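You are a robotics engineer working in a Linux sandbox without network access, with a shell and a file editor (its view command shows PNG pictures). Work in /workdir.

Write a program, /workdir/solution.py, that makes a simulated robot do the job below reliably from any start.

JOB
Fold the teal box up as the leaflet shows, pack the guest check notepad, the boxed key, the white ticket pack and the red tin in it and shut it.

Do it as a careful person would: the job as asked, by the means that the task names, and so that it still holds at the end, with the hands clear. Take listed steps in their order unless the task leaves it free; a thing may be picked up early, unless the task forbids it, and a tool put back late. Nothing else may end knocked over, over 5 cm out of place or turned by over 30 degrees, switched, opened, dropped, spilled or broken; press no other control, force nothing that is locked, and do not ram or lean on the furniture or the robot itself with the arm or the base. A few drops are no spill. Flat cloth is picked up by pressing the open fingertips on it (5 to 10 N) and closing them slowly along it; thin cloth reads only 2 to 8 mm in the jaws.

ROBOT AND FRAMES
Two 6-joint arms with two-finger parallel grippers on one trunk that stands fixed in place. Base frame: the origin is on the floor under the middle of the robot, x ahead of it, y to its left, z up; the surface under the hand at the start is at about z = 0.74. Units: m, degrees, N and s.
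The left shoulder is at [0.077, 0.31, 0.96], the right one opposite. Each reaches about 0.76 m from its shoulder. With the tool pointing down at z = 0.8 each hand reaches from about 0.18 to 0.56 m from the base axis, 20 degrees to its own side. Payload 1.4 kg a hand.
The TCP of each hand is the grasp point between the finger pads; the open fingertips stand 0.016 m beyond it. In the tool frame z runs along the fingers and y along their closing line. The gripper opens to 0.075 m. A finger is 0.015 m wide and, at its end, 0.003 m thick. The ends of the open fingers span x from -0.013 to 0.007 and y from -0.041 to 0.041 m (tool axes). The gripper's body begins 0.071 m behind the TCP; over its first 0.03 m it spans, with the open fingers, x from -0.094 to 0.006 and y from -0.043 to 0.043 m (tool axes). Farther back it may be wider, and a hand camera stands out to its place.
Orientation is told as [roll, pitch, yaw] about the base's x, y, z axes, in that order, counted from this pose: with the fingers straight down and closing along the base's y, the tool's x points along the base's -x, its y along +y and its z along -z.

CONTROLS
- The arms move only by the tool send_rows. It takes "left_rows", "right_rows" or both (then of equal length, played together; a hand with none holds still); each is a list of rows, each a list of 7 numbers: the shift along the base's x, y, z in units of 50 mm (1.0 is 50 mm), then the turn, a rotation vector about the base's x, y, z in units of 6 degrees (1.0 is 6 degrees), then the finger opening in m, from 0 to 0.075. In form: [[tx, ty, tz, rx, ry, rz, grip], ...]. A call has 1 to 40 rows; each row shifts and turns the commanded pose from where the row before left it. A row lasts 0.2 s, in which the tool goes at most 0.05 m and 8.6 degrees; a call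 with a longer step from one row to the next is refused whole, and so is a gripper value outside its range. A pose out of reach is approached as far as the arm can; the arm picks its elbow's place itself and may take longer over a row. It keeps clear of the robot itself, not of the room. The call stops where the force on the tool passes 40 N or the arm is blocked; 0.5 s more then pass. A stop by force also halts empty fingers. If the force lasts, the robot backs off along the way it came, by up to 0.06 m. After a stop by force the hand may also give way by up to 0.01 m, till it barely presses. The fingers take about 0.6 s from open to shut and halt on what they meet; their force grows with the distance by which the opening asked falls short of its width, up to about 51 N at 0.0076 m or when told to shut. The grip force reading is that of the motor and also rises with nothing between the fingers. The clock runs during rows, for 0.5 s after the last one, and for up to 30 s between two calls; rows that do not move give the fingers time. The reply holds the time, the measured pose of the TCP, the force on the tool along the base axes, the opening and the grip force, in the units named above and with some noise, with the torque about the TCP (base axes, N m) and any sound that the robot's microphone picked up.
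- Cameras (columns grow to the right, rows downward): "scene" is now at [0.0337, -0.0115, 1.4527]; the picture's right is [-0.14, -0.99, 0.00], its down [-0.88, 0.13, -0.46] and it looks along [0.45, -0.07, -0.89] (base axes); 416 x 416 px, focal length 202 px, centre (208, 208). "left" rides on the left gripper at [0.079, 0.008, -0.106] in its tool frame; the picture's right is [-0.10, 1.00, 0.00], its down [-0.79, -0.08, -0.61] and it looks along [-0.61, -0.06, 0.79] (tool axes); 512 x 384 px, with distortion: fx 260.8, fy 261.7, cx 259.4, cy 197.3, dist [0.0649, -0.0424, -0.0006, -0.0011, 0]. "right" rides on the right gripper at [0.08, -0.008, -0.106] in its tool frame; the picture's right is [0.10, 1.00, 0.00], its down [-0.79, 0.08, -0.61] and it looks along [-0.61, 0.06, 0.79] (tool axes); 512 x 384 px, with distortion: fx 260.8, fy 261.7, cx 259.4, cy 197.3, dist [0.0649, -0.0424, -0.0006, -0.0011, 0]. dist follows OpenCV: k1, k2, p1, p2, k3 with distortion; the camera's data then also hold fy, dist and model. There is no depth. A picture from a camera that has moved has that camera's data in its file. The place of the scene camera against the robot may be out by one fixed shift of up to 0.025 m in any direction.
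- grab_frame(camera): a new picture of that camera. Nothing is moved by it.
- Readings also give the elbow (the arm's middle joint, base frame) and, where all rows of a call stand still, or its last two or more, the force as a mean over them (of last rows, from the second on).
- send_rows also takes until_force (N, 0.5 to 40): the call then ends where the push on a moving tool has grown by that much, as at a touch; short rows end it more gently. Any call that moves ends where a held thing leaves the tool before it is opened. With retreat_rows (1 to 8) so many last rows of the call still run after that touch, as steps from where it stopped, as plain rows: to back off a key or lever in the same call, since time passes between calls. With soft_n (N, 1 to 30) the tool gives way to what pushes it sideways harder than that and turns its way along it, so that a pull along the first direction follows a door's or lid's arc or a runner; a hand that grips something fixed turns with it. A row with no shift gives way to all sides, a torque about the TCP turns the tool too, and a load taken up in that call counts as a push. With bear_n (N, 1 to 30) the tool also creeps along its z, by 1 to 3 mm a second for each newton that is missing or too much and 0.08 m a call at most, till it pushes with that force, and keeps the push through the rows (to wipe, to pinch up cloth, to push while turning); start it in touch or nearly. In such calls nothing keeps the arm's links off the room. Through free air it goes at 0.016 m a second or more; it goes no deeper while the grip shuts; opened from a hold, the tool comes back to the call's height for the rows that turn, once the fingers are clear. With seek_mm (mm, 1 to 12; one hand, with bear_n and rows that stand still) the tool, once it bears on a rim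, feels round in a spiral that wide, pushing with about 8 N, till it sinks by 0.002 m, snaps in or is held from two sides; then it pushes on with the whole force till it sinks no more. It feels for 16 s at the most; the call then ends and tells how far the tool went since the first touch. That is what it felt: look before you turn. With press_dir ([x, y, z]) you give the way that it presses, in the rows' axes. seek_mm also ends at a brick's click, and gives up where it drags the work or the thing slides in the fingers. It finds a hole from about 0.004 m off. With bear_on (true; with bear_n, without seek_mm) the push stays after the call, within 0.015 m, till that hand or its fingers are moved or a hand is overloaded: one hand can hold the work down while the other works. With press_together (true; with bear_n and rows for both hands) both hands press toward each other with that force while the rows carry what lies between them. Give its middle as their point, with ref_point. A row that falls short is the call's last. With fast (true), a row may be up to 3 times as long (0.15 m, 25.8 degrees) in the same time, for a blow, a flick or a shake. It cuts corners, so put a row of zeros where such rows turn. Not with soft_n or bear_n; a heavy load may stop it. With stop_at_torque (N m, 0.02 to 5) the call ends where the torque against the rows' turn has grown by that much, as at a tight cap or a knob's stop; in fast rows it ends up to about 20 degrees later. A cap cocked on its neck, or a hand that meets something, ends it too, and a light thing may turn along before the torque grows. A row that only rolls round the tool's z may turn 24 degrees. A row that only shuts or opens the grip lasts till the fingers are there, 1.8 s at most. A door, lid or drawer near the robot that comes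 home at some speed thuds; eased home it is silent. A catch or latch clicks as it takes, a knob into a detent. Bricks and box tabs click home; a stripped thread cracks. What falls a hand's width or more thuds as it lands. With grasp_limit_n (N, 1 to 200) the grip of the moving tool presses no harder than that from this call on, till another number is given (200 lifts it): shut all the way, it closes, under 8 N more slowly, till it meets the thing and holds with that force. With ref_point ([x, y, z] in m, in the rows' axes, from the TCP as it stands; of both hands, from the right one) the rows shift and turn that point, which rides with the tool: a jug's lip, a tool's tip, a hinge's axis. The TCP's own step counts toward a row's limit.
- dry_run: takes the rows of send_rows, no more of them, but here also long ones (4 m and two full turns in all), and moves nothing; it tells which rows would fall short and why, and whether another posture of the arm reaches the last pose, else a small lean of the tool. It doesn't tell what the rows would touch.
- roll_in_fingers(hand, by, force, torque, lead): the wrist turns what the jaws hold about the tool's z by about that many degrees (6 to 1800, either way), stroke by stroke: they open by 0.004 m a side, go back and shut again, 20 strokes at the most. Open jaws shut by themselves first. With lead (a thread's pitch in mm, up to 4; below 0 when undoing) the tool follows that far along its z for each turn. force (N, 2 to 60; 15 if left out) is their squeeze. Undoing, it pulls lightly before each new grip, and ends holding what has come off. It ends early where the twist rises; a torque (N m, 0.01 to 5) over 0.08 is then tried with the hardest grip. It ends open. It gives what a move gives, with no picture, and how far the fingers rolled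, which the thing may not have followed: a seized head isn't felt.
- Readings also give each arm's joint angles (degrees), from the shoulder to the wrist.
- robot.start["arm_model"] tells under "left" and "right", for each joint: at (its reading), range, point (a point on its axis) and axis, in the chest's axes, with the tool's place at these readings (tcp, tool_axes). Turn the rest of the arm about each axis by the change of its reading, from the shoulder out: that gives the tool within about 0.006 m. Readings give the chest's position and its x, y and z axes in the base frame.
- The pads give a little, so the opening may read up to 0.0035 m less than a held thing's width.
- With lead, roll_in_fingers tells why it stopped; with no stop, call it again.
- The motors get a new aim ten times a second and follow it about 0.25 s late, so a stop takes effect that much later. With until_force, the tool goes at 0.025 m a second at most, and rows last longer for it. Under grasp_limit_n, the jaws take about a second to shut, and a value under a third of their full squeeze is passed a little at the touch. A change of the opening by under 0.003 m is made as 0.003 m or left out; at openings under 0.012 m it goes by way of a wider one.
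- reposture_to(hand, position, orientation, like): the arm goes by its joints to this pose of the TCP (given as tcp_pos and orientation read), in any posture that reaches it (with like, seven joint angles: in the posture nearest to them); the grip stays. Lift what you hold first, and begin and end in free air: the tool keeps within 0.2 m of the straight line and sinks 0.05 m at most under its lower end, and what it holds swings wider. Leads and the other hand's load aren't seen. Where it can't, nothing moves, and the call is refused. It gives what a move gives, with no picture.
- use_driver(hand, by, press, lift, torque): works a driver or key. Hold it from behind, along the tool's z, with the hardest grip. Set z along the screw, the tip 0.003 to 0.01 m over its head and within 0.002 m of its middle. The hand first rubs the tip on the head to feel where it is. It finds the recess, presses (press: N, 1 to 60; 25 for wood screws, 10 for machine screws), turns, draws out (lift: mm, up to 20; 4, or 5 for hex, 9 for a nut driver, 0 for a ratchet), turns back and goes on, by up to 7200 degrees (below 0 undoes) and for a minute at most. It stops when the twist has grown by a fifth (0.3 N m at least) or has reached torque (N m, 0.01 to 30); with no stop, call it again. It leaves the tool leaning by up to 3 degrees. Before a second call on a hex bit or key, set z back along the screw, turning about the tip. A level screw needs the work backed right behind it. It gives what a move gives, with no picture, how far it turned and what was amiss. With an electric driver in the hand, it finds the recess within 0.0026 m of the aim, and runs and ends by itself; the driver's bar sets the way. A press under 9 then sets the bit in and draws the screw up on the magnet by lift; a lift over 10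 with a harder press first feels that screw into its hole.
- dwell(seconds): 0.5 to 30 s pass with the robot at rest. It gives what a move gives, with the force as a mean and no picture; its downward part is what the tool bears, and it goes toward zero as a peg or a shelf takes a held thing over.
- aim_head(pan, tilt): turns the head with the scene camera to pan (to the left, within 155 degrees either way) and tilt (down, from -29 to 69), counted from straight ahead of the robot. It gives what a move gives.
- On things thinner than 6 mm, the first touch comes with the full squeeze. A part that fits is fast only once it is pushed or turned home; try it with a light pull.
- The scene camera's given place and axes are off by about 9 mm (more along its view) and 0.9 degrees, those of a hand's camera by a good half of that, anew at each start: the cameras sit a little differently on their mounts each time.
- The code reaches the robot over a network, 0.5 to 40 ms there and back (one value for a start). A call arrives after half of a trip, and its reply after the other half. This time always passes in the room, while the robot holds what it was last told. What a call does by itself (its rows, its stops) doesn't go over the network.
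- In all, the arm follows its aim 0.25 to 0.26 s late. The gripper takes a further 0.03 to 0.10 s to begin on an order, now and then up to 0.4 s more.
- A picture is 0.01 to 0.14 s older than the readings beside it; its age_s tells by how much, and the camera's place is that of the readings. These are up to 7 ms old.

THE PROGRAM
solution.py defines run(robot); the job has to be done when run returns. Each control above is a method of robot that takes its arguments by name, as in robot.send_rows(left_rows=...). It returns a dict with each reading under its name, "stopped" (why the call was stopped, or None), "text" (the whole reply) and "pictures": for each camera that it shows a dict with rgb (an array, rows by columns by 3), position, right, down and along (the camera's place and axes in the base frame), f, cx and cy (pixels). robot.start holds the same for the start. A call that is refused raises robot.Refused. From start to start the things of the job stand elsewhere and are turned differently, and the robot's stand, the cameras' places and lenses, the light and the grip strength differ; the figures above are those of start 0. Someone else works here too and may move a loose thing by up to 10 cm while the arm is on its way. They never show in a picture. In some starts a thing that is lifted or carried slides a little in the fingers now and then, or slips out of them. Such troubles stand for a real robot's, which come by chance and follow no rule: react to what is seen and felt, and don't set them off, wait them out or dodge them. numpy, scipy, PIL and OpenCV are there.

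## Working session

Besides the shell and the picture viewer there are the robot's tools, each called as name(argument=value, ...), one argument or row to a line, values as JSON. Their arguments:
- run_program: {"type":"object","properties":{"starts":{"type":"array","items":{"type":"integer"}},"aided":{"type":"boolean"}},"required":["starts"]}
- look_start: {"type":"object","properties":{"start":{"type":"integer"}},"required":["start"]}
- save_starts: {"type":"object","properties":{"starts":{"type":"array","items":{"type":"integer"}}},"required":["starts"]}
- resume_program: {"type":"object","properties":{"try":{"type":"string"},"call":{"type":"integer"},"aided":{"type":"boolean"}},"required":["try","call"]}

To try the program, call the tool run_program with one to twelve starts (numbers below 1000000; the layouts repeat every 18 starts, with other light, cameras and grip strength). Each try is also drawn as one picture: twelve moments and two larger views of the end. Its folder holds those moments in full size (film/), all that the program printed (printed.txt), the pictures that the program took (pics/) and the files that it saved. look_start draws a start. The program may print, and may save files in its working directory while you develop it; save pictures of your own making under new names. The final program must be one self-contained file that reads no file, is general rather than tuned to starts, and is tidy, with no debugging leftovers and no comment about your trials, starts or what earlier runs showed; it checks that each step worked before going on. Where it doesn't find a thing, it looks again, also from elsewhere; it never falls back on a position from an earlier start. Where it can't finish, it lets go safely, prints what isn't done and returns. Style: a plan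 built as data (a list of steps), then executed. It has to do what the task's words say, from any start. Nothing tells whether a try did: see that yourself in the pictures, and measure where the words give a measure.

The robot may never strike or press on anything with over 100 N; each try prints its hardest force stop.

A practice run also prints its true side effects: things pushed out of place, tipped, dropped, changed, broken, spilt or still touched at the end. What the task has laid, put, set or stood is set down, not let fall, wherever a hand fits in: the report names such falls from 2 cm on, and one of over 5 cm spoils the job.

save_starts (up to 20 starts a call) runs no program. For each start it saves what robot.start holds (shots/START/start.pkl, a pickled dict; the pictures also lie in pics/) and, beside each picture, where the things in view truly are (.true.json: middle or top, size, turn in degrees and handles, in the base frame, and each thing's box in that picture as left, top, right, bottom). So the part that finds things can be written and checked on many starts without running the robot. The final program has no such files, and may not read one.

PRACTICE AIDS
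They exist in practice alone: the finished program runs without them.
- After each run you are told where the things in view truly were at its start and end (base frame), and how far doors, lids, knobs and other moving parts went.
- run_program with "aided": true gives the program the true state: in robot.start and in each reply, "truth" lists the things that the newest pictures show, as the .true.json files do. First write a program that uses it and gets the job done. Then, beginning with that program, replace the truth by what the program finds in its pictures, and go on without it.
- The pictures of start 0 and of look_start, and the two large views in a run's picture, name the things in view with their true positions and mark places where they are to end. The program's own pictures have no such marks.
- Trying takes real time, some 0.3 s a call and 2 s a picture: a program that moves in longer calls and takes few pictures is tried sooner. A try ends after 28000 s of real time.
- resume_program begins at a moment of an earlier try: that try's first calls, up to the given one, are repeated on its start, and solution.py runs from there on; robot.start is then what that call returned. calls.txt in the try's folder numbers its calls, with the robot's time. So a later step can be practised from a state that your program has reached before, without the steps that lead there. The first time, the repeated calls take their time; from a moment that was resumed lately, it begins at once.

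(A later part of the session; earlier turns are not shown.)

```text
truly, at the start (base frame, m): teal box middle [0.43, -0.277, 0.741], turned 15.0 degrees; guest check notepad middle [0.46, 0.153, 0.748], turned -28.0 degrees; teal box inside top [0.43, -0.276, 0.742], turned 15.0 degrees; boxed key middle [0.333, 0.161, 0.748], turned -73.0 degrees; white ticket pack middle [0.551, 0.19, 0.748], turned 160.0 degrees; red tin middle [0.67, 0.078, 0.748], turned 168.0 degrees; teal box left lid wing middle [0.263, -0.11, 0.741], turned to 0.0 degrees (shut 90.0, open 0.0); teal box lid middle [0.378, -0.083, 0.741], turned to 0.0 degrees (shut 90.0, open 0.0); teal box lid flap middle [0.354, 0.008, 0.741], turned to -0.0 degrees (shut 90.0, open 0.0); teal box left back ear middle [0.28, -0.212, 0.741], turned to 0.0 degrees (shut 90.0, open 0.0); teal box back wall middle [0.404, -0.178, 0.741], turned to -0.0 degrees (shut 90.0, open 0.0); teal box right lid wing middle [0.492, -0.049, 0.741], turned to 0.0 degrees (shut 90.0, open 0.0); teal box left side middle [0.306, -0.31, 0.741], turned to 0.0 degrees (shut 90.0, open 0.0); teal box right back ear middle [0.528, -0.146, 0.741], turned to 0.0 degrees (shut 90.0, open 0.0); teal box right side middle [0.554, -0.244, 0.741], turned to 0.0 degrees (shut 90.0, open 0.0); teal box left front ear middle [0.332, -0.408, 0.741], turned to -0.0 degrees (shut 90.0, open 0.0)
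truly, at the end (base frame, m): red tin middle [0.362, -0.349, 0.766], turned 106.0 degrees; teal box left lid wing middle [0.277, -0.393, 0.774], turned to 96.4 degrees (shut 90.0, open 0.0); teal box left side middle [0.271, -0.396, 0.769], turned to 89.4 degrees (shut 90.0, open 0.0); teal box wall top middle [0.384, -0.448, 0.796], turned to 88.2 degrees (shut 90.0, open 0.0); teal box lid middle [0.369, -0.371, 0.795], turned to 92.6 degrees (shut 90.0, open 0.0); teal box lid flap middle [0.383, -0.441, 0.771], turned to 87.3 degrees (shut 90.0, open 0.0); teal box inner wall middle [0.384, -0.445, 0.769], turned to 91.0 degrees (shut 90.0, open 0.0); teal box front wall middle [0.385, -0.45, 0.769], turned to 89.5 degrees (shut 90.0, open 0.0); teal box back wall middle [0.356, -0.302, 0.769], turned to 87.9 degrees (shut 90.0, open 0.0); teal box right side middle [0.47, -0.357, 0.769], turned to 89.4 degrees (shut 90.0, open 0.0); short divider middle [0.316, -0.675, 0.755], turned -90.0 degrees; short divider middle [0.35, -0.675, 0.755], turned -90.0 degrees; divider rest middle [0.35, -0.675, 0.746], turned -90.0 degrees; long divider middle [0.384, -0.675, 0.755], turned -90.0 degrees; keepsake box lid middle [0.52, -0.658, 0.756], turned -90.0 degrees
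truly, parts that move: teal box left lid wing turns from 90 (shut) to 0 (open) degrees: 0 at the start, 0 to 162.3 on the way, 96.4 at the end; teal box lid turns from 90 (shut) to 0 (open) degrees: 0 at the start, -1.6 to 92.6 on the way, 92.6 at the end; teal box lid flap turns from 90 (shut) to 0 (open) degrees: -0 at the start, -0 to 105.1 on the way, 87.3 at the end; teal box left back ear turns from 90 (shut) to 0 (open) degrees: 0 at the start, -20.1 to 152.1 on the way, 89.1 at the end; teal box back wall turns from 90 (shut) to 0 (open) degrees: -0 at the start, -1 to 90.4 on the way, 87.9 at the end; teal box right lid wing turns from 90 (shut) to 0 (open) degrees: 0 at the start, 0 to 158.2 on the way, 94.2 at the end; teal box left side turns from 90 (shut) to 0 (open) degrees: 0 at the start, 0 to 146.4 on the way, 89.4 at the end; teal box right back ear turns from 90 (shut) to 0 (open) degrees: 0 at the start, -9.1 to 149 on the way, 87 at the end
618 Trying again: no hand gets at the red tin.
done 702

start 1043: the program ran to its end; ended at 1269 s after 698 calls; force stops 0; side effects: none; picture: runs/097_start1043/film.png
truly, at the start (base frame, m): teal box middle [0.402, -0.272, 0.741], turned 18.0 degrees; guest check notepad middle [0.433, 0.203, 0.748], turned -15.0 degrees; teal box inside top [0.402, -0.271, 0.742], turned 18.0 degrees; boxed key middle [0.321, 0.165, 0.748], turned -65.0 degrees; white ticket pack middle [0.567, 0.214, 0.748], turned -99.0 degrees; red tin middle [0.553, 0.074, 0.748], turned 68.0 degrees; teal box back wall middle [0.371, -0.175, 0.741], turned to -0.0 degrees (shut 90.0, open 0.0); teal box lid middle [0.34, -0.081, 0.741], turned to -0.0 degrees (shut 90.0, open 0.0); teal box left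 back ear middle [0.249, -0.215, 0.741], turned to 0.0 degrees (shut 90.0, open 0.0); teal box right back ear middle [0.493, -0.136, 0.741], turned to 0.0 degrees (shut 90.0, open 0.0); teal box left lid wing middle [0.226, -0.114, 0.741], turned to 0.0 degrees (shut 90.0, open 0.0); teal box lid flap middle [0.311, 0.008, 0.741], turned to -0.0 degrees (shut 90.0, open 0.0); teal box right lid wing middle [0.452, -0.041, 0.741], turned to 0.0 degrees (shut 90.0, open 0.0); teal box left side middle [0.28, -0.312, 0.741], turned to 0.0 degrees (shut 90.0, open 0.0); teal box right side middle [0.524, -0.233, 0.741], turned to 0.0 degrees (shut 90.0, open 0.0); teal box front wall middle [0.433, -0.37, 0.741], turned to -0.0 degrees (shut 90.0, open 0.0)
truly, at the end (base frame, m): white ticket pack middle [0.438, -0.355, 0.766], turned 116.0 degrees; red tin middle [0.413, -0.301, 0.766], turned 100.0 degrees; teal box left lid wing middle [0.342, -0.37, 0.773], turned to 92.9 degrees (shut 90.0, open 0.0); teal box left side middle [0.338, -0.374, 0.769], turned to 89.5 degrees (shut 90.0, open 0.0); teal box wall top middle [0.461, -0.397, 0.796], turned to 87.8 degrees (shut 90.0, open 0.0); teal box lid middle [0.428, -0.326, 0.794], turned to 93.4 degrees (shut 90.0, open 0.0); short divider middle [0.316, -0.625, 0.755], turned -90.0 degrees; short divider middle [0.35, -0.625, 0.755], turned -90.0 degrees; teal box lid flap middle [0.458, -0.391, 0.769], turned to 86.5 degrees (shut 90.0, open 0.0); teal box inner wall middle [0.46, -0.394, 0.769], turned to 91.4 degrees (shut 90.0, open 0.0); teal box front wall middle [0.462, -0.399, 0.769], turned to 89.5 degrees (shut 90.0, open 0.0); divider rest middle [0.35, -0.625, 0.746], turned -90.0 degrees; long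 divider middle [0.384, -0.625, 0.755], turned -90.0 degrees; teal box back wall middle [0.398, -0.263, 0.769], turned to 87.9 degrees (shut 90.0, open 0.0); teal box right side middle [0.521, -0.288, 0.769], turned to 91.0 degrees (shut 90.0, open 0.0); keepsake box lid middle [0.52, -0.608, 0.756], turned -90.0 degrees
truly, parts that move: teal box back wall turns from 90 (shut) to 0 (open) degrees: -0 at the start, -0.4 to 90.4 on the way, 87.9 at the end; teal box lid turns from 90 (shut) to 0 (open) degrees: -0 at the start, -1.5 to 93.4 on the way, 93.4 at the end; teal box left back ear turns from 90 (shut) to 0 (open) degrees: 0 at the start, -3.7 to 152.2 on the way, 90 at the end; teal box right back ear turns from 90 (shut) to 0 (open) degrees: 0 at the start, -11.4 to 152.3 on the way, 90 at the end; teal box left lid wing turns from 90 (shut) to 0 (open) degrees: 0 at the start, 0 to 157 on the way, 92.9 at the end; teal box lid flap turns from 90 (shut) to 0 (open) degrees: -0 at the start, -0.1 to 112.7 on the way, 86.5 at the end; teal box right lid wing turns from 90 (shut) to 0 (open) degrees: 0 at the start, 0 to 160.1 on the way, 95.6 at the end; teal box left side turns from 90 (shut) to 0 (open) degrees: 0 at the start, 0 to 139.4 on the way, 89.5 at the end
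done 698

start 1044: the program ran to its end; ended at 1543 s after 853 calls; force stops 1, the hardest at 40 N; side effects: none; picture: runs/097_start1044/film.png
truly, at the start (base frame, m): teal box middle [0.442, -0.293, 0.741], turned -3.0 degrees; guest check notepad middle [0.525, 0.176, 0.748], turned 109.0 degrees; teal box inside top [0.442, -0.292, 0.742], turned -3.0 degrees; boxed key middle [0.41, 0.143, 0.748], turned -101.0 degrees; white ticket pack middle [0.635, 0.149, 0.748], turned 20.0 degrees; red tin middle [0.408, 0.257, 0.748], turned 173.0 degrees; teal box left back ear middle [0.318, -0.186, 0.741], turned to 0.0 degrees (shut 90.0, open 0.0); teal box left lid wing middle [0.332, -0.084, 0.741], turned to 0.0 degrees (shut 90.0, open 0.0); teal box left side middle [0.313, -0.288, 0.741], turned to 0.0 degrees (shut 90.0, open 0.0); teal box back wall middle [0.446, -0.191, 0.741], turned to -0.0 degrees (shut 90.0, open 0.0); teal box lid middle [0.451, -0.093, 0.741], turned to 0.0 degrees (shut 90.0, open 0.0); teal box lid flap middle [0.455, 0.001, 0.741], turned to -0.0 degrees (shut 90.0, open 0.0); teal box left front ear middle [0.309, -0.389, 0.741], turned to -0.0 degrees (shut 90.0, open 0.0); teal box right lid wing middle [0.57, -0.095, 0.741], turned to 0.0 degrees (shut 90.0, open 0.0); teal box right back ear middle [0.575, -0.198, 0.741], turned to 0.0 degrees (shut 90.0, open 0.0); teal box front wall middle [0.437, -0.396, 0.741], turned to -0.0 degrees (shut 90.0, open 0.0)
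truly, at the end (base frame, m): red tin middle [0.399, -0.302, 0.766], turned -145.0 degrees; teal box left lid wing middle [0.327, -0.371, 0.773], turned to 94.7 degrees (shut 90.0, open 0.0); teal box left side middle [0.323, -0.376, 0.769], turned to 89.4 degrees (shut 90.0, open 0.0); teal box wall top middle [0.446, -0.397, 0.796], turned to 87.4 degrees (shut 90.0, open 0.0); teal box lid middle [0.412, -0.327, 0.795], turned to 93.1 degrees (shut 90.0, open 0.0); teal box inner wall middle [0.445, -0.395, 0.769], turned to 91.9 degrees (shut 90.0, open 0.0); teal box front wall middle [0.447, -0.399, 0.769], turned to 89.5 degrees (shut 90.0, open 0.0); short divider middle [0.366, -0.625, 0.755], turned -90.0 degrees; teal box back wall middle [0.382, -0.264, 0.769], turned to 87.9 degrees (shut 90.0, open 0.0); short divider middle [0.4, -0.625, 0.755], turned -90.0 degrees; divider rest middle [0.4, -0.625, 0.746], turned -90.0 degrees; long divider middle [0.434, -0.625, 0.755], turned -90.0 degrees; teal box right side middle [0.506, -0.288, 0.769], turned to 89.4 degrees (shut 90.0, open 0.0); keepsake box lid middle [0.57, -0.609, 0.756], turned -90.0 degrees
truly, parts that move: teal box left back ear turns from 90 (shut) to 0 (open) degrees: 0 at the start, -13.7 to 152.5 on the way, 90 at the end; teal box left lid wing turns from 90 (shut) to 0 (open) degrees: 0 at the start, 0 to 159.6 on the way, 94.7 at the end; teal box left side turns from 90 (shut) to 0 (open) degrees: 0 at the start, 0 to 144.5 on the way, 89.4 at the end; teal box back wall turns from 90 (shut) to 0 (open) degrees: -0 at the start, -1.7 to 90.4 on the way, 87.9 at the end; teal box lid turns from 90 (shut) to 0 (open) degrees: 0 at the start, -1.3 to 93.1 on the way, 93.1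 at the end; teal box lid flap turns from 90 (shut) to 0 (open) degrees: -0 at the start, -0.1 to 105.2 on the way, 86.8 at the end; teal box left front ear turns from 90 (shut) to 0 (open) degrees: -0 at the start, -13.7 to 152.5 on the way, 89.6 at the end; teal box right lid wing turns from 90 (shut) to 0 (open) degrees: 0 at the start, 0 to 158.5 on the way, 93.9 at the end
done 853

start 1057: the program ran to its end; ended at 1264 s after 706 calls; force stops 0; side effects: none; picture: runs/097_start1057/film.png
truly, at the start (base frame, m): teal box middle [0.405, -0.343, 0.741], turned 3.0 degrees; guest check notepad middle [0.367, 0.122, 0.748], turned 31.0 degrees; teal box inside top [0.405, -0.342, 0.742], turned 3.0 degrees; boxed key middle [0.257, 0.08, 0.748], turned -89.0 degrees; white ticket pack middle [0.46, 0.024, 0.748], turned -9.0 degrees; red tin middle [0.505, 0.14, 0.748], turned 125.0 degrees; teal box left back ear middle [0.272, -0.248, 0.741], turned to 0.0 degrees (shut 90.0, open 0.0); teal box back wall middle [0.4, -0.241, 0.741], turned to -0.0 degrees (shut 90.0, open 0.0); teal box left lid wing middle [0.277, -0.144, 0.741], turned to 0.0 degrees (shut 90.0, open 0.0); teal box lid middle [0.396, -0.142, 0.741], turned to 0.0 degrees (shut 90.0, open 0.0); teal box left side middle [0.277, -0.349, 0.741], turned to 0.0 degrees (shut 90.0, open 0.0); teal box lid flap middle [0.391, -0.048, 0.741], turned to -0.0 degrees (shut 90.0, open 0.0); teal box right back ear middle [0.528, -0.236, 0.741], turned to 0.0 degrees (shut 90.0, open 0.0); teal box right lid wing middle [0.514, -0.133, 0.741], turned to 0.0 degrees (shut 90.0, open 0.0); teal box left front ear middle [0.282, -0.45, 0.741], turned to -0.0 degrees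 (shut 90.0, open 0.0); teal box front wall middle [0.41, -0.445, 0.741], turned to -0.0 degrees (shut 90.0, open 0.0)
truly, at the end (base frame, m): red tin middle [0.337, -0.343, 0.766], turned 113.0 degrees; teal box wall top middle [0.338, -0.455, 0.796], turned to 88.3 degrees (shut 90.0, open 0.0); teal box left front ear middle [0.266, -0.456, 0.769], turned to 89.6 degrees (shut 90.0, open 0.0); teal box left lid wing middle [0.241, -0.382, 0.775], turned to 93.5 degrees (shut 90.0, open 0.0); teal box lid middle [0.337, -0.377, 0.796], turned to 91.9 degrees (shut 90.0, open 0.0); teal box left side middle [0.236, -0.384, 0.769], turned to 89.3 degrees (shut 90.0, open 0.0); teal box lid flap middle [0.338, -0.449, 0.773], turned to 88.0 degrees (shut 90.0, open 0.0); teal box inner wall middle [0.338, -0.452, 0.769], turned to 90.9 degrees (shut 90.0, open 0.0); teal box front wall middle [0.338, -0.458, 0.769], turned to 89.5 degrees (shut 90.0, open 0.0); teal box back wall middle [0.337, -0.307, 0.769], turned to 87.8 degrees (shut 90.0, open 0.0); teal box right side middle [0.439, -0.382, 0.769], turned to 89.8 degrees (shut 90.0, open 0.0); short divider middle [0.266, -0.725, 0.755], turned -90.0 degrees; short divider middle [0.3, -0.725, 0.755], turned -90.0 degrees; long divider middle [0.334, -0.725, 0.755], turned -90.0 degrees; divider rest middle [0.3, -0.725, 0.746], turned -90.0 degrees; keepsake box lid middle [0.47, -0.708, 0.756], turned -90.0 degrees
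truly, parts that move: teal box left back ear turns from 90 (shut) to 0 (open) degrees: 0 at the start, -16.1 to 152.4 on the way, 88.7 at the end; teal box back wall turns from 90 (shut) to 0 (open) degrees: -0 at the start, -0.5 to 90.4 on the way, 87.8 at the end; teal box left lid wing turns from 90 (shut) to 0 (open) degrees: 0 at the start, 0 to 158.2 on the way, 93.5 at the end; teal box lid turns from 90 (shut) to 0 (open) degrees: 0 at the start, -1.6 to 91.9 on the way, 91.9 at the end; teal box left side turns from 90 (shut) to 0 (open) degrees: 0 at the start, 0 to 145.7 on the way, 89.3 at the end; teal box lid flap turns from 90 (shut) to 0 (open) degrees: -0 at the start, -0.1 to 113.5 on the way, 88 at the end; teal box right back ear turns from 90 (shut) to 0 (open) degrees: 0 at the start, -12.5 to 153 on the way, 88.7 at the end; teal box right lid wing turns from 90 (shut) to 0 (open) degrees: 0 at the start, 0 to 157.8 on the way, 94.2 at the end
done 706

start 1058: the program ran to its end; ended at 1179 s after 665 calls; force stops 0; side effects: none; picture: runs/097_start1058/film.png
truly, at the start (base frame, m): teal box middle [0.384, -0.247, 0.741], turned 1.0 degrees; guest check notepad middle [0.373, 0.163, 0.748], turned -19.0 degrees; teal box inside top [0.384, -0.246, 0.742], turned 1.0 degrees; boxed key middle [0.369, 0.265, 0.748], turned 173.0 degrees; white ticket pack middle [0.54, 0.109, 0.748], turned -123.0 degrees; red tin middle [0.462, 0.166, 0.748], turned 98.0 degrees; teal box left back ear middle [0.254, -0.147, 0.741], turned to 0.0 degrees (shut 90.0, open 0.0); teal box back wall middle [0.383, -0.145, 0.741], turned to -0.0 degrees (shut 90.0, open 0.0); teal box left lid wing middle [0.262, -0.044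, 0.741], turned to 0.0 degrees (shut 90.0, open 0.0); teal box lid middle [0.381, -0.046, 0.741], turned to 0.0 degrees (shut 90.0, open 0.0); teal box left side middle [0.256, -0.249, 0.741], turned to 0.0 degrees (shut 90.0, open 0.0); teal box lid flap middle [0.38, 0.048, 0.741], turned to -0.0 degrees (shut 90.0, open 0.0); teal box right back ear middle [0.511, -0.143, 0.741], turned to 0.0 degrees (shut 90.0, open 0.0); teal box right lid wing middle [0.5, -0.041, 0.741], turned to 0.0 degrees (shut 90.0, open 0.0); teal box left front ear middle [0.257, -0.35, 0.741], turned to -0.0 degrees (shut 90.0, open 0.0); teal box front wall middle [0.386, -0.349, 0.741], turned to -0.0 degrees (shut 90.0, open 0.0)
truly, at the end (base frame, m): white ticket pack middle [0.425, -0.35, 0.766], turned 116.0 degrees; teal box left lid wing middle [0.33, -0.366, 0.774], turned to 92.4 degrees (shut 90.0, open 0.0); teal box left side middle [0.327, -0.37, 0.769], turned to 89.4 degrees (shut 90.0, open 0.0); teal box wall top middle [0.449, -0.393, 0.796], turned to 88.6 degrees (shut 90.0, open 0.0); teal box lid middle [0.416, -0.322, 0.795], turned to 92.7 degrees (shut 90.0, open 0.0); short divider middle [0.266, -0.625, 0.755], turned -90.0 degrees; short divider middle [0.3, -0.625, 0.755], turned -90.0 degrees; teal box lid flap middle [0.446, -0.387, 0.771], turned to 87.2 degrees (shut 90.0, open 0.0); long divider middle [0.334, -0.625, 0.755], turned -90.0 degrees; divider rest middle [0.3, -0.625, 0.746], turned -90.0 degrees; teal box inner wall middle [0.448, -0.39, 0.769], turned to 90.6 degrees (shut 90.0, open 0.0); teal box front wall middle [0.45, -0.395, 0.769], turned to 89.5 degrees (shut 90.0, open 0.0); teal box back wall middle [0.386, -0.259,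 0.769], turned to 87.9 degrees (shut 90.0, open 0.0); keepsake box lid middle [0.47, -0.608, 0.756], turned -90.0 degrees; teal box right back ear middle [0.452, -0.231, 0.769], turned to 89.5 degrees (shut 90.0, open 0.0); teal box right lid wing middle [0.504, -0.284, 0.774], turned to 93.2 degrees (shut 90.0, open 0.0)
truly, parts that move: teal box left back ear turns from 90 (shut) to 0 (open) degrees: 0 at the start, -11.7 to 152.5 on the way, 88.7 at the end; teal box back wall turns from 90 (shut) to 0 (open) degrees: -0 at the start, -2.3 to 90.4 on the way, 87.9 at the end; teal box left lid wing turns from 90 (shut) to 0 (open) degrees: 0 at the start, 0 to 156.4 on the way, 92.4 at the end; teal box lid turns from 90 (shut) to 0 (open) degrees: 0 at the start, -1.5 to 92.7 on the way, 92.7 at the end; teal box left side turns from 90 (shut) to 0 (open) degrees: 0 at the start, 0 to 143.7 on the way, 89.4 at the end; teal box lid flap turns from 90 (shut) to 0 (open) degrees: -0 at the start, -0.1 to 105.3 on the way, 87.2 at the end; teal box right back ear turns from 90 (shut) to 0 (open) degrees: 0 at the start, -10.8 to 147.6 on the way, 89.5 at the end; teal box right lid wing turns from 90 (shut) to 0 (open) degrees: 0 at the start, 0 to 156.9 on the way, 93.2 at the end
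done 665

start 1059: the program ran to its end; ended at 1205 s after 663 calls; force stops 0; side effects: none; picture: runs/097_start1059/film.png
truly, at the start (base frame, m): teal box middle [0.387, -0.188, 0.741], turned -18.0 degrees; guest check notepad middle [0.439, 0.121, 0.75], turned -90.0 degrees; teal box inside top [0.387, -0.186, 0.742], turned -18.0 degrees; boxed key middle [0.315, 0.125, 0.748], turned 63.0 degrees; white ticket pack middle [0.612, 0.144, 0.748], turned 91.0 degrees; red tin middle [0.598, 0.233, 0.748], turned 119.0 degrees; teal box left side middle [0.265, -0.147, 0.741], turned to 0.0 degrees (shut 90.0, open 0.0); teal box left lid wing middle [0.338, 0.044, 0.741], turned to 0.0 degrees (shut 90.0, open 0.0); teal box left back ear middle [0.297, -0.051, 0.741], turned to 0.0 degrees (shut 90.0, open 0.0); teal box lid flap middle [0.479, 0.093, 0.741], turned to -0.0 degrees (shut 90.0, open 0.0); teal box left front ear middle [0.233, -0.244, 0.741], turned to 0.0 degrees (shut 90.0, open 0.0); teal box back wall middle [0.419, -0.09, 0.741], turned to -0.0 degrees (shut 90.0, open 0.0); teal box front wall middle [0.355, -0.285, 0.741], turned to -0.0 degrees (shut 90.0, open 0.0); teal box lid middle [0.449, 0.003, 0.741], turned to -0.0 degrees (shut 90.0, open 0.0); teal box wall top middle [0.346, -0.313, 0.741], turned to -0.0 degrees (shut 90.0, open 0.0); teal box inner wall middle [0.336, -0.341, 0.741], turned to -0.0 degrees (shut 90.0, open 0.0)
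truly, at the end (base frame, m): red tin middle [0.44, -0.302, 0.766], turned 116.0 degrees; teal box left lid wing middle [0.353, -0.36, 0.774], turned to 95.4 degrees (shut 90.0, open 0.0); teal box left side middle [0.348, -0.364, 0.769], turned to 89.3 degrees (shut 90.0, open 0.0); teal box left front ear middle [0.396, -0.426, 0.769], turned to 89.6 degrees (shut 90.0, open 0.0); teal box wall top middle [0.465, -0.407, 0.796], turned to 85.6 degrees (shut 90.0, open 0.0); short divider middle [0.316, -0.625, 0.755], turned -90.0 degrees; teal box left back ear middle [0.357, -0.286, 0.769], turned to 89.6 degrees (shut 90.0, open 0.0); teal box lid middle [0.445, -0.331, 0.795], turned to 92.6 degrees (shut 90.0, open 0.0); short divider middle [0.35, -0.625, 0.755], turned -90.0 degrees; teal box lid flap middle [0.464, -0.401, 0.771], turned to 87.3 degrees (shut 90.0, open 0.0); teal box inner wall middle [0.465, -0.404, 0.769], turned to 93.6 degrees (shut 90.0, open 0.0); teal box front wall middle [0.466, -0.409, 0.769], turned to 89.5 degrees (shut 90.0, open 0.0); divider rest middle [0.35, -0.625, 0.746], turned -90.0 degrees; long divider middle [0.384, -0.625, 0.755], turned -90.0 degrees; teal box back wall middle [0.426, -0.264, 0.769], turned to 87.9 degrees (shut 90.0, open 0.0); keepsake box lid middle [0.52, -0.608, 0.756], turned -90.0 degrees
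truly, parts that move: teal box left side turns from 90 (shut) to 0 (open) degrees: 0 at the start, 0 to 143.8 on the way, 89.3 at the end; teal box left lid wing turns from 90 (shut) to 0 (open) degrees: 0 at the start, 0 to 160.5 on the way, 95.4 at the end; teal box left back ear turns from 90 (shut) to 0 (open) degrees: 0 at the start, -12.3 to 152.6 on the way, 89.6 at the end; teal box lid flap turns from 90 (shut) to 0 (open) degrees: -0 at the start, -0.1 to 105.2 on the way, 87.3 at the end; teal box left front ear turns from 90 (shut) to 0 (open) degrees: 0 at the start, 0 to 152.5 on the way, 89.6 at the end; teal box back wall turns from 90 (shut) to 0 (open) degrees: -0 at the start, -0.8 to 90.4 on the way, 87.9 at the end; teal box front wall turns from 90 (shut) to 0 (open) degrees: -0 at the start, -0.4 to 90.5 on the way, 89.5 at the end; teal box lid turns from 90 (shut) to 0 (open) degrees: -0 at the start, -1.6 to 92.6 on the way, 92.6 at the end
done 663

start 1060: the program ran to its end; ended at 1248 s after 664 calls; force stops 0; side effects: none; picture: runs/097_start1060/film.png
truly, at the start (base frame, m): teal box middle [0.43, -0.277, 0.741], turned 15.0 degrees; guest check notepad middle [0.46, 0.153, 0.748], turned -28.0 degrees; teal box inside top [0.43, -0.276, 0.742], turned 15.0 degrees; boxed key middle [0.333, 0.161, 0.748], turned -73.0 degrees; white ticket pack middle [0.551, 0.19, 0.748], turned 160.0 degrees; red tin middle [0.67, 0.078, 0.748], turned 168.0 degrees; teal box left lid wing middle [0.263, -0.11, 0.741], turned to 0.0 degrees (shut 90.0, open 0.0); teal box lid middle [0.378, -0.083, 0.741], turned to 0.0 degrees (shut 90.0, open 0.0); teal box left back ear middle [0.28, -0.212, 0.741], turned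 to 0.0 degrees (shut 90.0, open 0.0); teal box back wall middle [0.404, -0.178, 0.741], turned to -0.0 degrees (shut 90.0, open 0.0); teal box lid flap middle [0.354, 0.008, 0.741], turned to -0.0 degrees (shut 90.0, open 0.0); teal box left side middle [0.306, -0.31, 0.741], turned to 0.0 degrees (shut 90.0, open 0.0); teal box right lid wing middle [0.492, -0.049, 0.741], turned to 0.0 degrees (shut 90.0, open 0.0); teal box right back ear middle [0.528, -0.146, 0.741], turned to 0.0 degrees (shut 90.0, open 0.0); teal box right side middle [0.554, -0.244, 0.741], turned to 0.0 degrees (shut 90.0, open 0.0); teal box left front ear middle [0.332, -0.408, 0.741], turned to -0.0 degrees (shut 90.0, open 0.0)
truly, at the end (base frame, m): red tin middle [0.416, -0.262, 0.766], turned 151.0 degrees; teal box left side middle [0.342, -0.341, 0.769], turned to 89.4 degrees (shut 90.0, open 0.0); teal box left lid wing middle [0.347, -0.336, 0.773], turned to 97.4 degrees (shut 90.0, open 0.0); teal box wall top middle [0.465, -0.36, 0.796], turned to 87.9 degrees (shut 90.0, open 0.0); teal box lid middle [0.43, -0.29, 0.794], turned to 93.3 degrees (shut 90.0, open 0.0); teal box lid flap middle [0.462, -0.354, 0.769], turned to 86.6 degrees (shut 90.0, open 0.0); teal box inner wall middle [0.464, -0.358, 0.769], turned to 91.3 degrees (shut 90.0, open 0.0); teal box front wall middle [0.466, -0.362, 0.769], turned to 89.5 degrees (shut 90.0, open 0.0); short divider middle [0.316, -0.675, 0.755], turned -90.0 degrees; short divider middle [0.35, -0.675, 0.755], turned -90.0 degrees; divider rest middle [0.35, -0.675, 0.746], turned -90.0 degrees; long divider middle [0.384, -0.675, 0.755], turned -90.0 degrees; teal box back wall middle [0.398, -0.228, 0.769], turned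 to 87.9 degrees (shut 90.0, open 0.0); teal box right lid wing middle [0.517, -0.25, 0.773], turned to 93.3 degrees (shut 90.0, open 0.0); teal box right side middle [0.523, -0.25, 0.769], turned to 89.4 degrees (shut 90.0, open 0.0); keepsake box lid middle [0.52, -0.658, 0.756], turned -90.0 degrees
truly, parts that move: teal box left lid wing turns from 90 (shut) to 0 (open) degrees: 0 at the start, 0 to 163.8 on the way, 97.4 at the end; teal box lid turns from 90 (shut) to 0 (open) degrees: 0 at the start, -1.8 to 93.3 on the way, 93.3 at the end; teal box left back ear turns from 90 (shut) to 0 (open) degrees: 0 at the start, -13.3 to 152.6 on the way, 84 at the end; teal box back wall turns from 90 (shut) to 0 (open) degrees: -0 at the start, -1.3 to 90.4 on the way, 87.9 at the end; teal box lid flap turns from 90 (shut) to 0 (open) degrees: -0 at the start, -0.1 to 105.3 on the way, 86.6 at the end; teal box left side turns from 90 (shut) to 0 (open) degrees: 0 at the start, 0 to 144.4 on the way, 89.4 at the end; teal box right lid wing turns from 90 (shut) to 0 (open) degrees: 0 at the start, 0 to 156.9 on the way, 93.3 at the end; teal box right back ear turns from 90 (shut) to 0 (open) degrees: 0 at the start, -11.2 to 143.5 on the way, 90 at the end
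done 664

start 1064: the program ran to its end; ended at 1419 s after 768 calls; force stops 0; side effects: none; picture: runs/097_start1064/film.png
truly, at the start (base frame, m): teal box middle [0.429, -0.271, 0.741], turned 21.0 degrees; guest check notepad middle [0.491, 0.124, 0.748], turned 7.0 degrees; teal box inside top [0.428, -0.27, 0.742], turned 21.0 degrees; boxed key middle [0.373, 0.098, 0.749], turned 131.0 degrees; white ticket pack middle [0.574, 0.023, 0.748], turned 139.0 degrees; red tin middle [0.671, 0.031, 0.748], turned -118.0 degrees; teal box lid flap middle [0.325, 0.006, 0.741], turned to -0.0 degrees (shut 90.0, open 0.0); teal box left lid wing middle [0.246, -0.121, 0.741], turned to -0.0 degrees (shut 90.0, open 0.0); teal box left back ear middle [0.273, -0.221, 0.741], turned to 0.0 degrees (shut 90.0, open 0.0); teal box lid middle [0.358, -0.083, 0.741], turned to -0.0 degrees (shut 90.0, open 0.0); teal box back wall middle [0.393, -0.175, 0.741], turned to -0.0 degrees (shut 90.0, open 0.0); teal box left side middle [0.308, -0.316, 0.741], turned to -0.0 degrees (shut 90.0, open 0.0); teal box right lid wing middle [0.468, -0.038, 0.741], turned to 0.0 degrees (shut 90.0, open 0.0); teal box right back ear middle [0.513, -0.131, 0.741], turned to 0.0 degrees (shut 90.0, open 0.0); teal box left front ear middle [0.344, -0.411, 0.741], turned to -0.0 degrees (shut 90.0, open 0.0); teal box right side middle [0.549, -0.226, 0.741], turned to 0.0 degrees (shut 90.0, open 0.0)
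truly, at the end (base frame, m): red tin middle [0.417, -0.32, 0.766], turned -97.0 degrees; teal box left lid wing middle [0.327, -0.378, 0.772], turned to 88.9 degrees (shut 90.0, open 0.0); teal box left side middle [0.325, -0.382, 0.769], turned to 89.5 degrees (shut 90.0, open 0.0); teal box wall top middle [0.442, -0.423, 0.796], turned to 87.8 degrees (shut 90.0, open 0.0); teal box lid middle [0.42, -0.348, 0.794], turned to 93.8 degrees (shut 90.0, open 0.0); teal box inner wall middle [0.441, -0.42, 0.769], turned to 91.5 degrees (shut 90.0, open 0.0); teal box front wall middle [0.443, -0.425, 0.769], turned to 89.5 degrees (shut 90.0, open 0.0); teal box back wall middle [0.401, -0.281, 0.769], turned to 87.9 degrees (shut 90.0, open 0.0); short divider middle [0.366, -0.675, 0.755], turned -90.0 degrees; short divider middle [0.4, -0.675, 0.755], turned -90.0 degrees; divider rest middle [0.4, -0.675, 0.746], turned -90.0 degrees; long divider middle [0.434, -0.675, 0.755], turned -90.0 degrees; teal box right side middle [0.519, -0.325, 0.769], turned to 89.5 degrees (shut 90.0, open 0.0)
truly, parts that move: teal box lid flap turns from 90 (shut) to 0 (open) degrees: -0 at the start, -0.1 to 104.6 on the way, 86.2 at the end; teal box left lid wing turns from 90 (shut) to 0 (open) degrees: -0 at the start, -0 to 155.5 on the way, 88.9 at the end; teal box left back ear turns from 90 (shut) to 0 (open) degrees: 0 at the start, -13.5 to 152.5 on the way, 88.8 at the end; teal box lid turns from 90 (shut) to 0 (open) degrees: -0 at the start, -1.4 to 93.8 on the way, 93.8 at the end; teal box back wall turns from 90 (shut) to 0 (open) degrees: -0 at the start, -0.7 to 90.4 on the way, 87.9 at the end; teal box left side turns from 90 (shut) to 0 (open) degrees: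 -0 at the start, -0 to 144.4 on the way, 89.5 at the end; teal box right lid wing turns from 90 (shut) to 0 (open) degrees: 0 at the start, 0 to 159.5 on the way, 94.1 at the end; teal box right back ear turns from 90 (shut) to 0 (open) degrees: 0 at the start, -7.1 to 152.7 on the way, 89 at the end
done 768

start 1071: the program ran to its end; ended at 1536 s after 857 calls; force stops 0; side effects: none; picture: runs/097_start1071/film.png
truly, at the start (base frame, m): teal box middle [0.486, -0.332, 0.741], turned 38.0 degrees; guest check notepad middle [0.552, 0.13, 0.748], turned -171.0 degrees; teal box inside top [0.485, -0.331, 0.742], turned 38.0 degrees; boxed key middle [0.4, 0.094, 0.748], turned 91.0 degrees; white ticket pack middle [0.681, 0.037, 0.748], turned -118.0 degrees; red tin middle [0.519, 0.012, 0.748], turned -148.0 degrees; teal box left lid wing middle [0.267, -0.244, 0.741], turned to 0.0 degrees (shut 90.0, open 0.0); teal box left back ear middle [0.322, -0.331, 0.741], turned to 0.0 degrees (shut 90.0, open 0.0); teal box lid middle [0.363, -0.174, 0.741], turned to 0.0 degrees (shut 90.0, open 0.0); teal box back wall middle [0.423, -0.252, 0.741], turned to -0.0 degrees (shut 90.0, open 0.0); teal box lid flap middle [0.305, -0.099, 0.741], turned to 0.0 degrees (shut 90.0, open 0.0); teal box left side middle [0.384, -0.411, 0.741], turned to 0.0 degrees (shut 90.0, open 0.0); teal box right lid wing middle [0.454, -0.098, 0.741], turned to 0.0 degrees (shut 90.0, open 0.0); teal box right back ear middle [0.525, -0.173, 0.741], turned to 0.0 degrees (shut 90.0, open 0.0); teal box left front ear middle [0.447, -0.491, 0.741], turned to -0.0 degrees (shut 90.0, open 0.0); teal box right side middle [0.587, -0.253, 0.741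], turned to -0.0 degrees (shut 90.0, open 0.0)
truly, at the end (base frame, m): teal box inside top [0.483, -0.295, 0.742], turned 15.0 degrees; white ticket pack middle [0.492, -0.318, 0.766], turned -75.0 degrees; red tin middle [0.477, -0.261, 0.766], turned 65.0 degrees; teal box left lid wing middle [0.391, -0.32, 0.776], turned to 95.8 degrees (shut 90.0, open 0.0); teal box left side middle [0.385, -0.323, 0.769], turned to 89.2 degrees (shut 90.0, open 0.0); teal box wall top middle [0.502, -0.366, 0.796], turned to 87.0 degrees (shut 90.0, open 0.0); teal box lid middle [0.482, -0.291, 0.797], turned to 91.3 degrees (shut 90.0, open 0.0); teal box lid flap middle [0.501, -0.36, 0.775], turned to 88.5 degrees (shut 90.0, open 0.0); teal box inner wall middle [0.502, -0.363, 0.769], turned to 92.2 degrees (shut 90.0, open 0.0); teal box front wall middle [0.503, -0.368, 0.769], turned to 89.5 degrees (shut 90.0, open 0.0); short divider middle [0.416, -0.675, 0.755], turned -90.0 degrees; teal box back wall middle [0.463, -0.223, 0.769], turned to 87.8 degrees (shut 90.0, open 0.0); short divider middle [0.45, -0.675, 0.755], turned -90.0 degrees; divider rest middle [0.45, -0.675, 0.746], turned -90.0 degrees; long divider middle [0.484, -0.675, 0.755], turned -90.0 degrees; teal box right side middle [0.581, -0.269, 0.769], turned to 89.2 degrees (shut 90.0, open 0.0)
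truly, parts that move: teal box left lid wing turns from 90 (shut) to 0 (open) degrees: 0 at the start, 0 to 161.6 on the way, 95.8 at the end; teal box left back ear turns from 90 (shut) to 0 (open) degrees: 0 at the start, -27.7 to 152.6 on the way, 88.6 at the end; teal box lid turns from 90 (shut) to 0 (open) degrees: 0 at the start, -1.9 to 91.3 on the way, 91.3 at the end; teal box back wall turns from 90 (shut) to 0 (open) degrees: -0 at the start, -1.9 to 90.4 on the way, 87.8 at the end; teal box lid flap turns from 90 (shut) to 0 (open) degrees: 0 at the start, 0 to 104.3 on the way, 88.5 at the end; teal box left side turns from 90 (shut) to 0 (open) degrees: 0 at the start, 0 to 149.3 on the way, 89.2 at the end; teal box right lid wing turns from 90 (shut) to 0 (open) degrees: 0 at the start, 0 to 156.6 on the way, 92.6 at the end; teal box right back ear turns from 90 (shut) to 0 (open) degrees: 0 at the start, -9.4 to 147.6 on the way, 90 at the end
done 857
```

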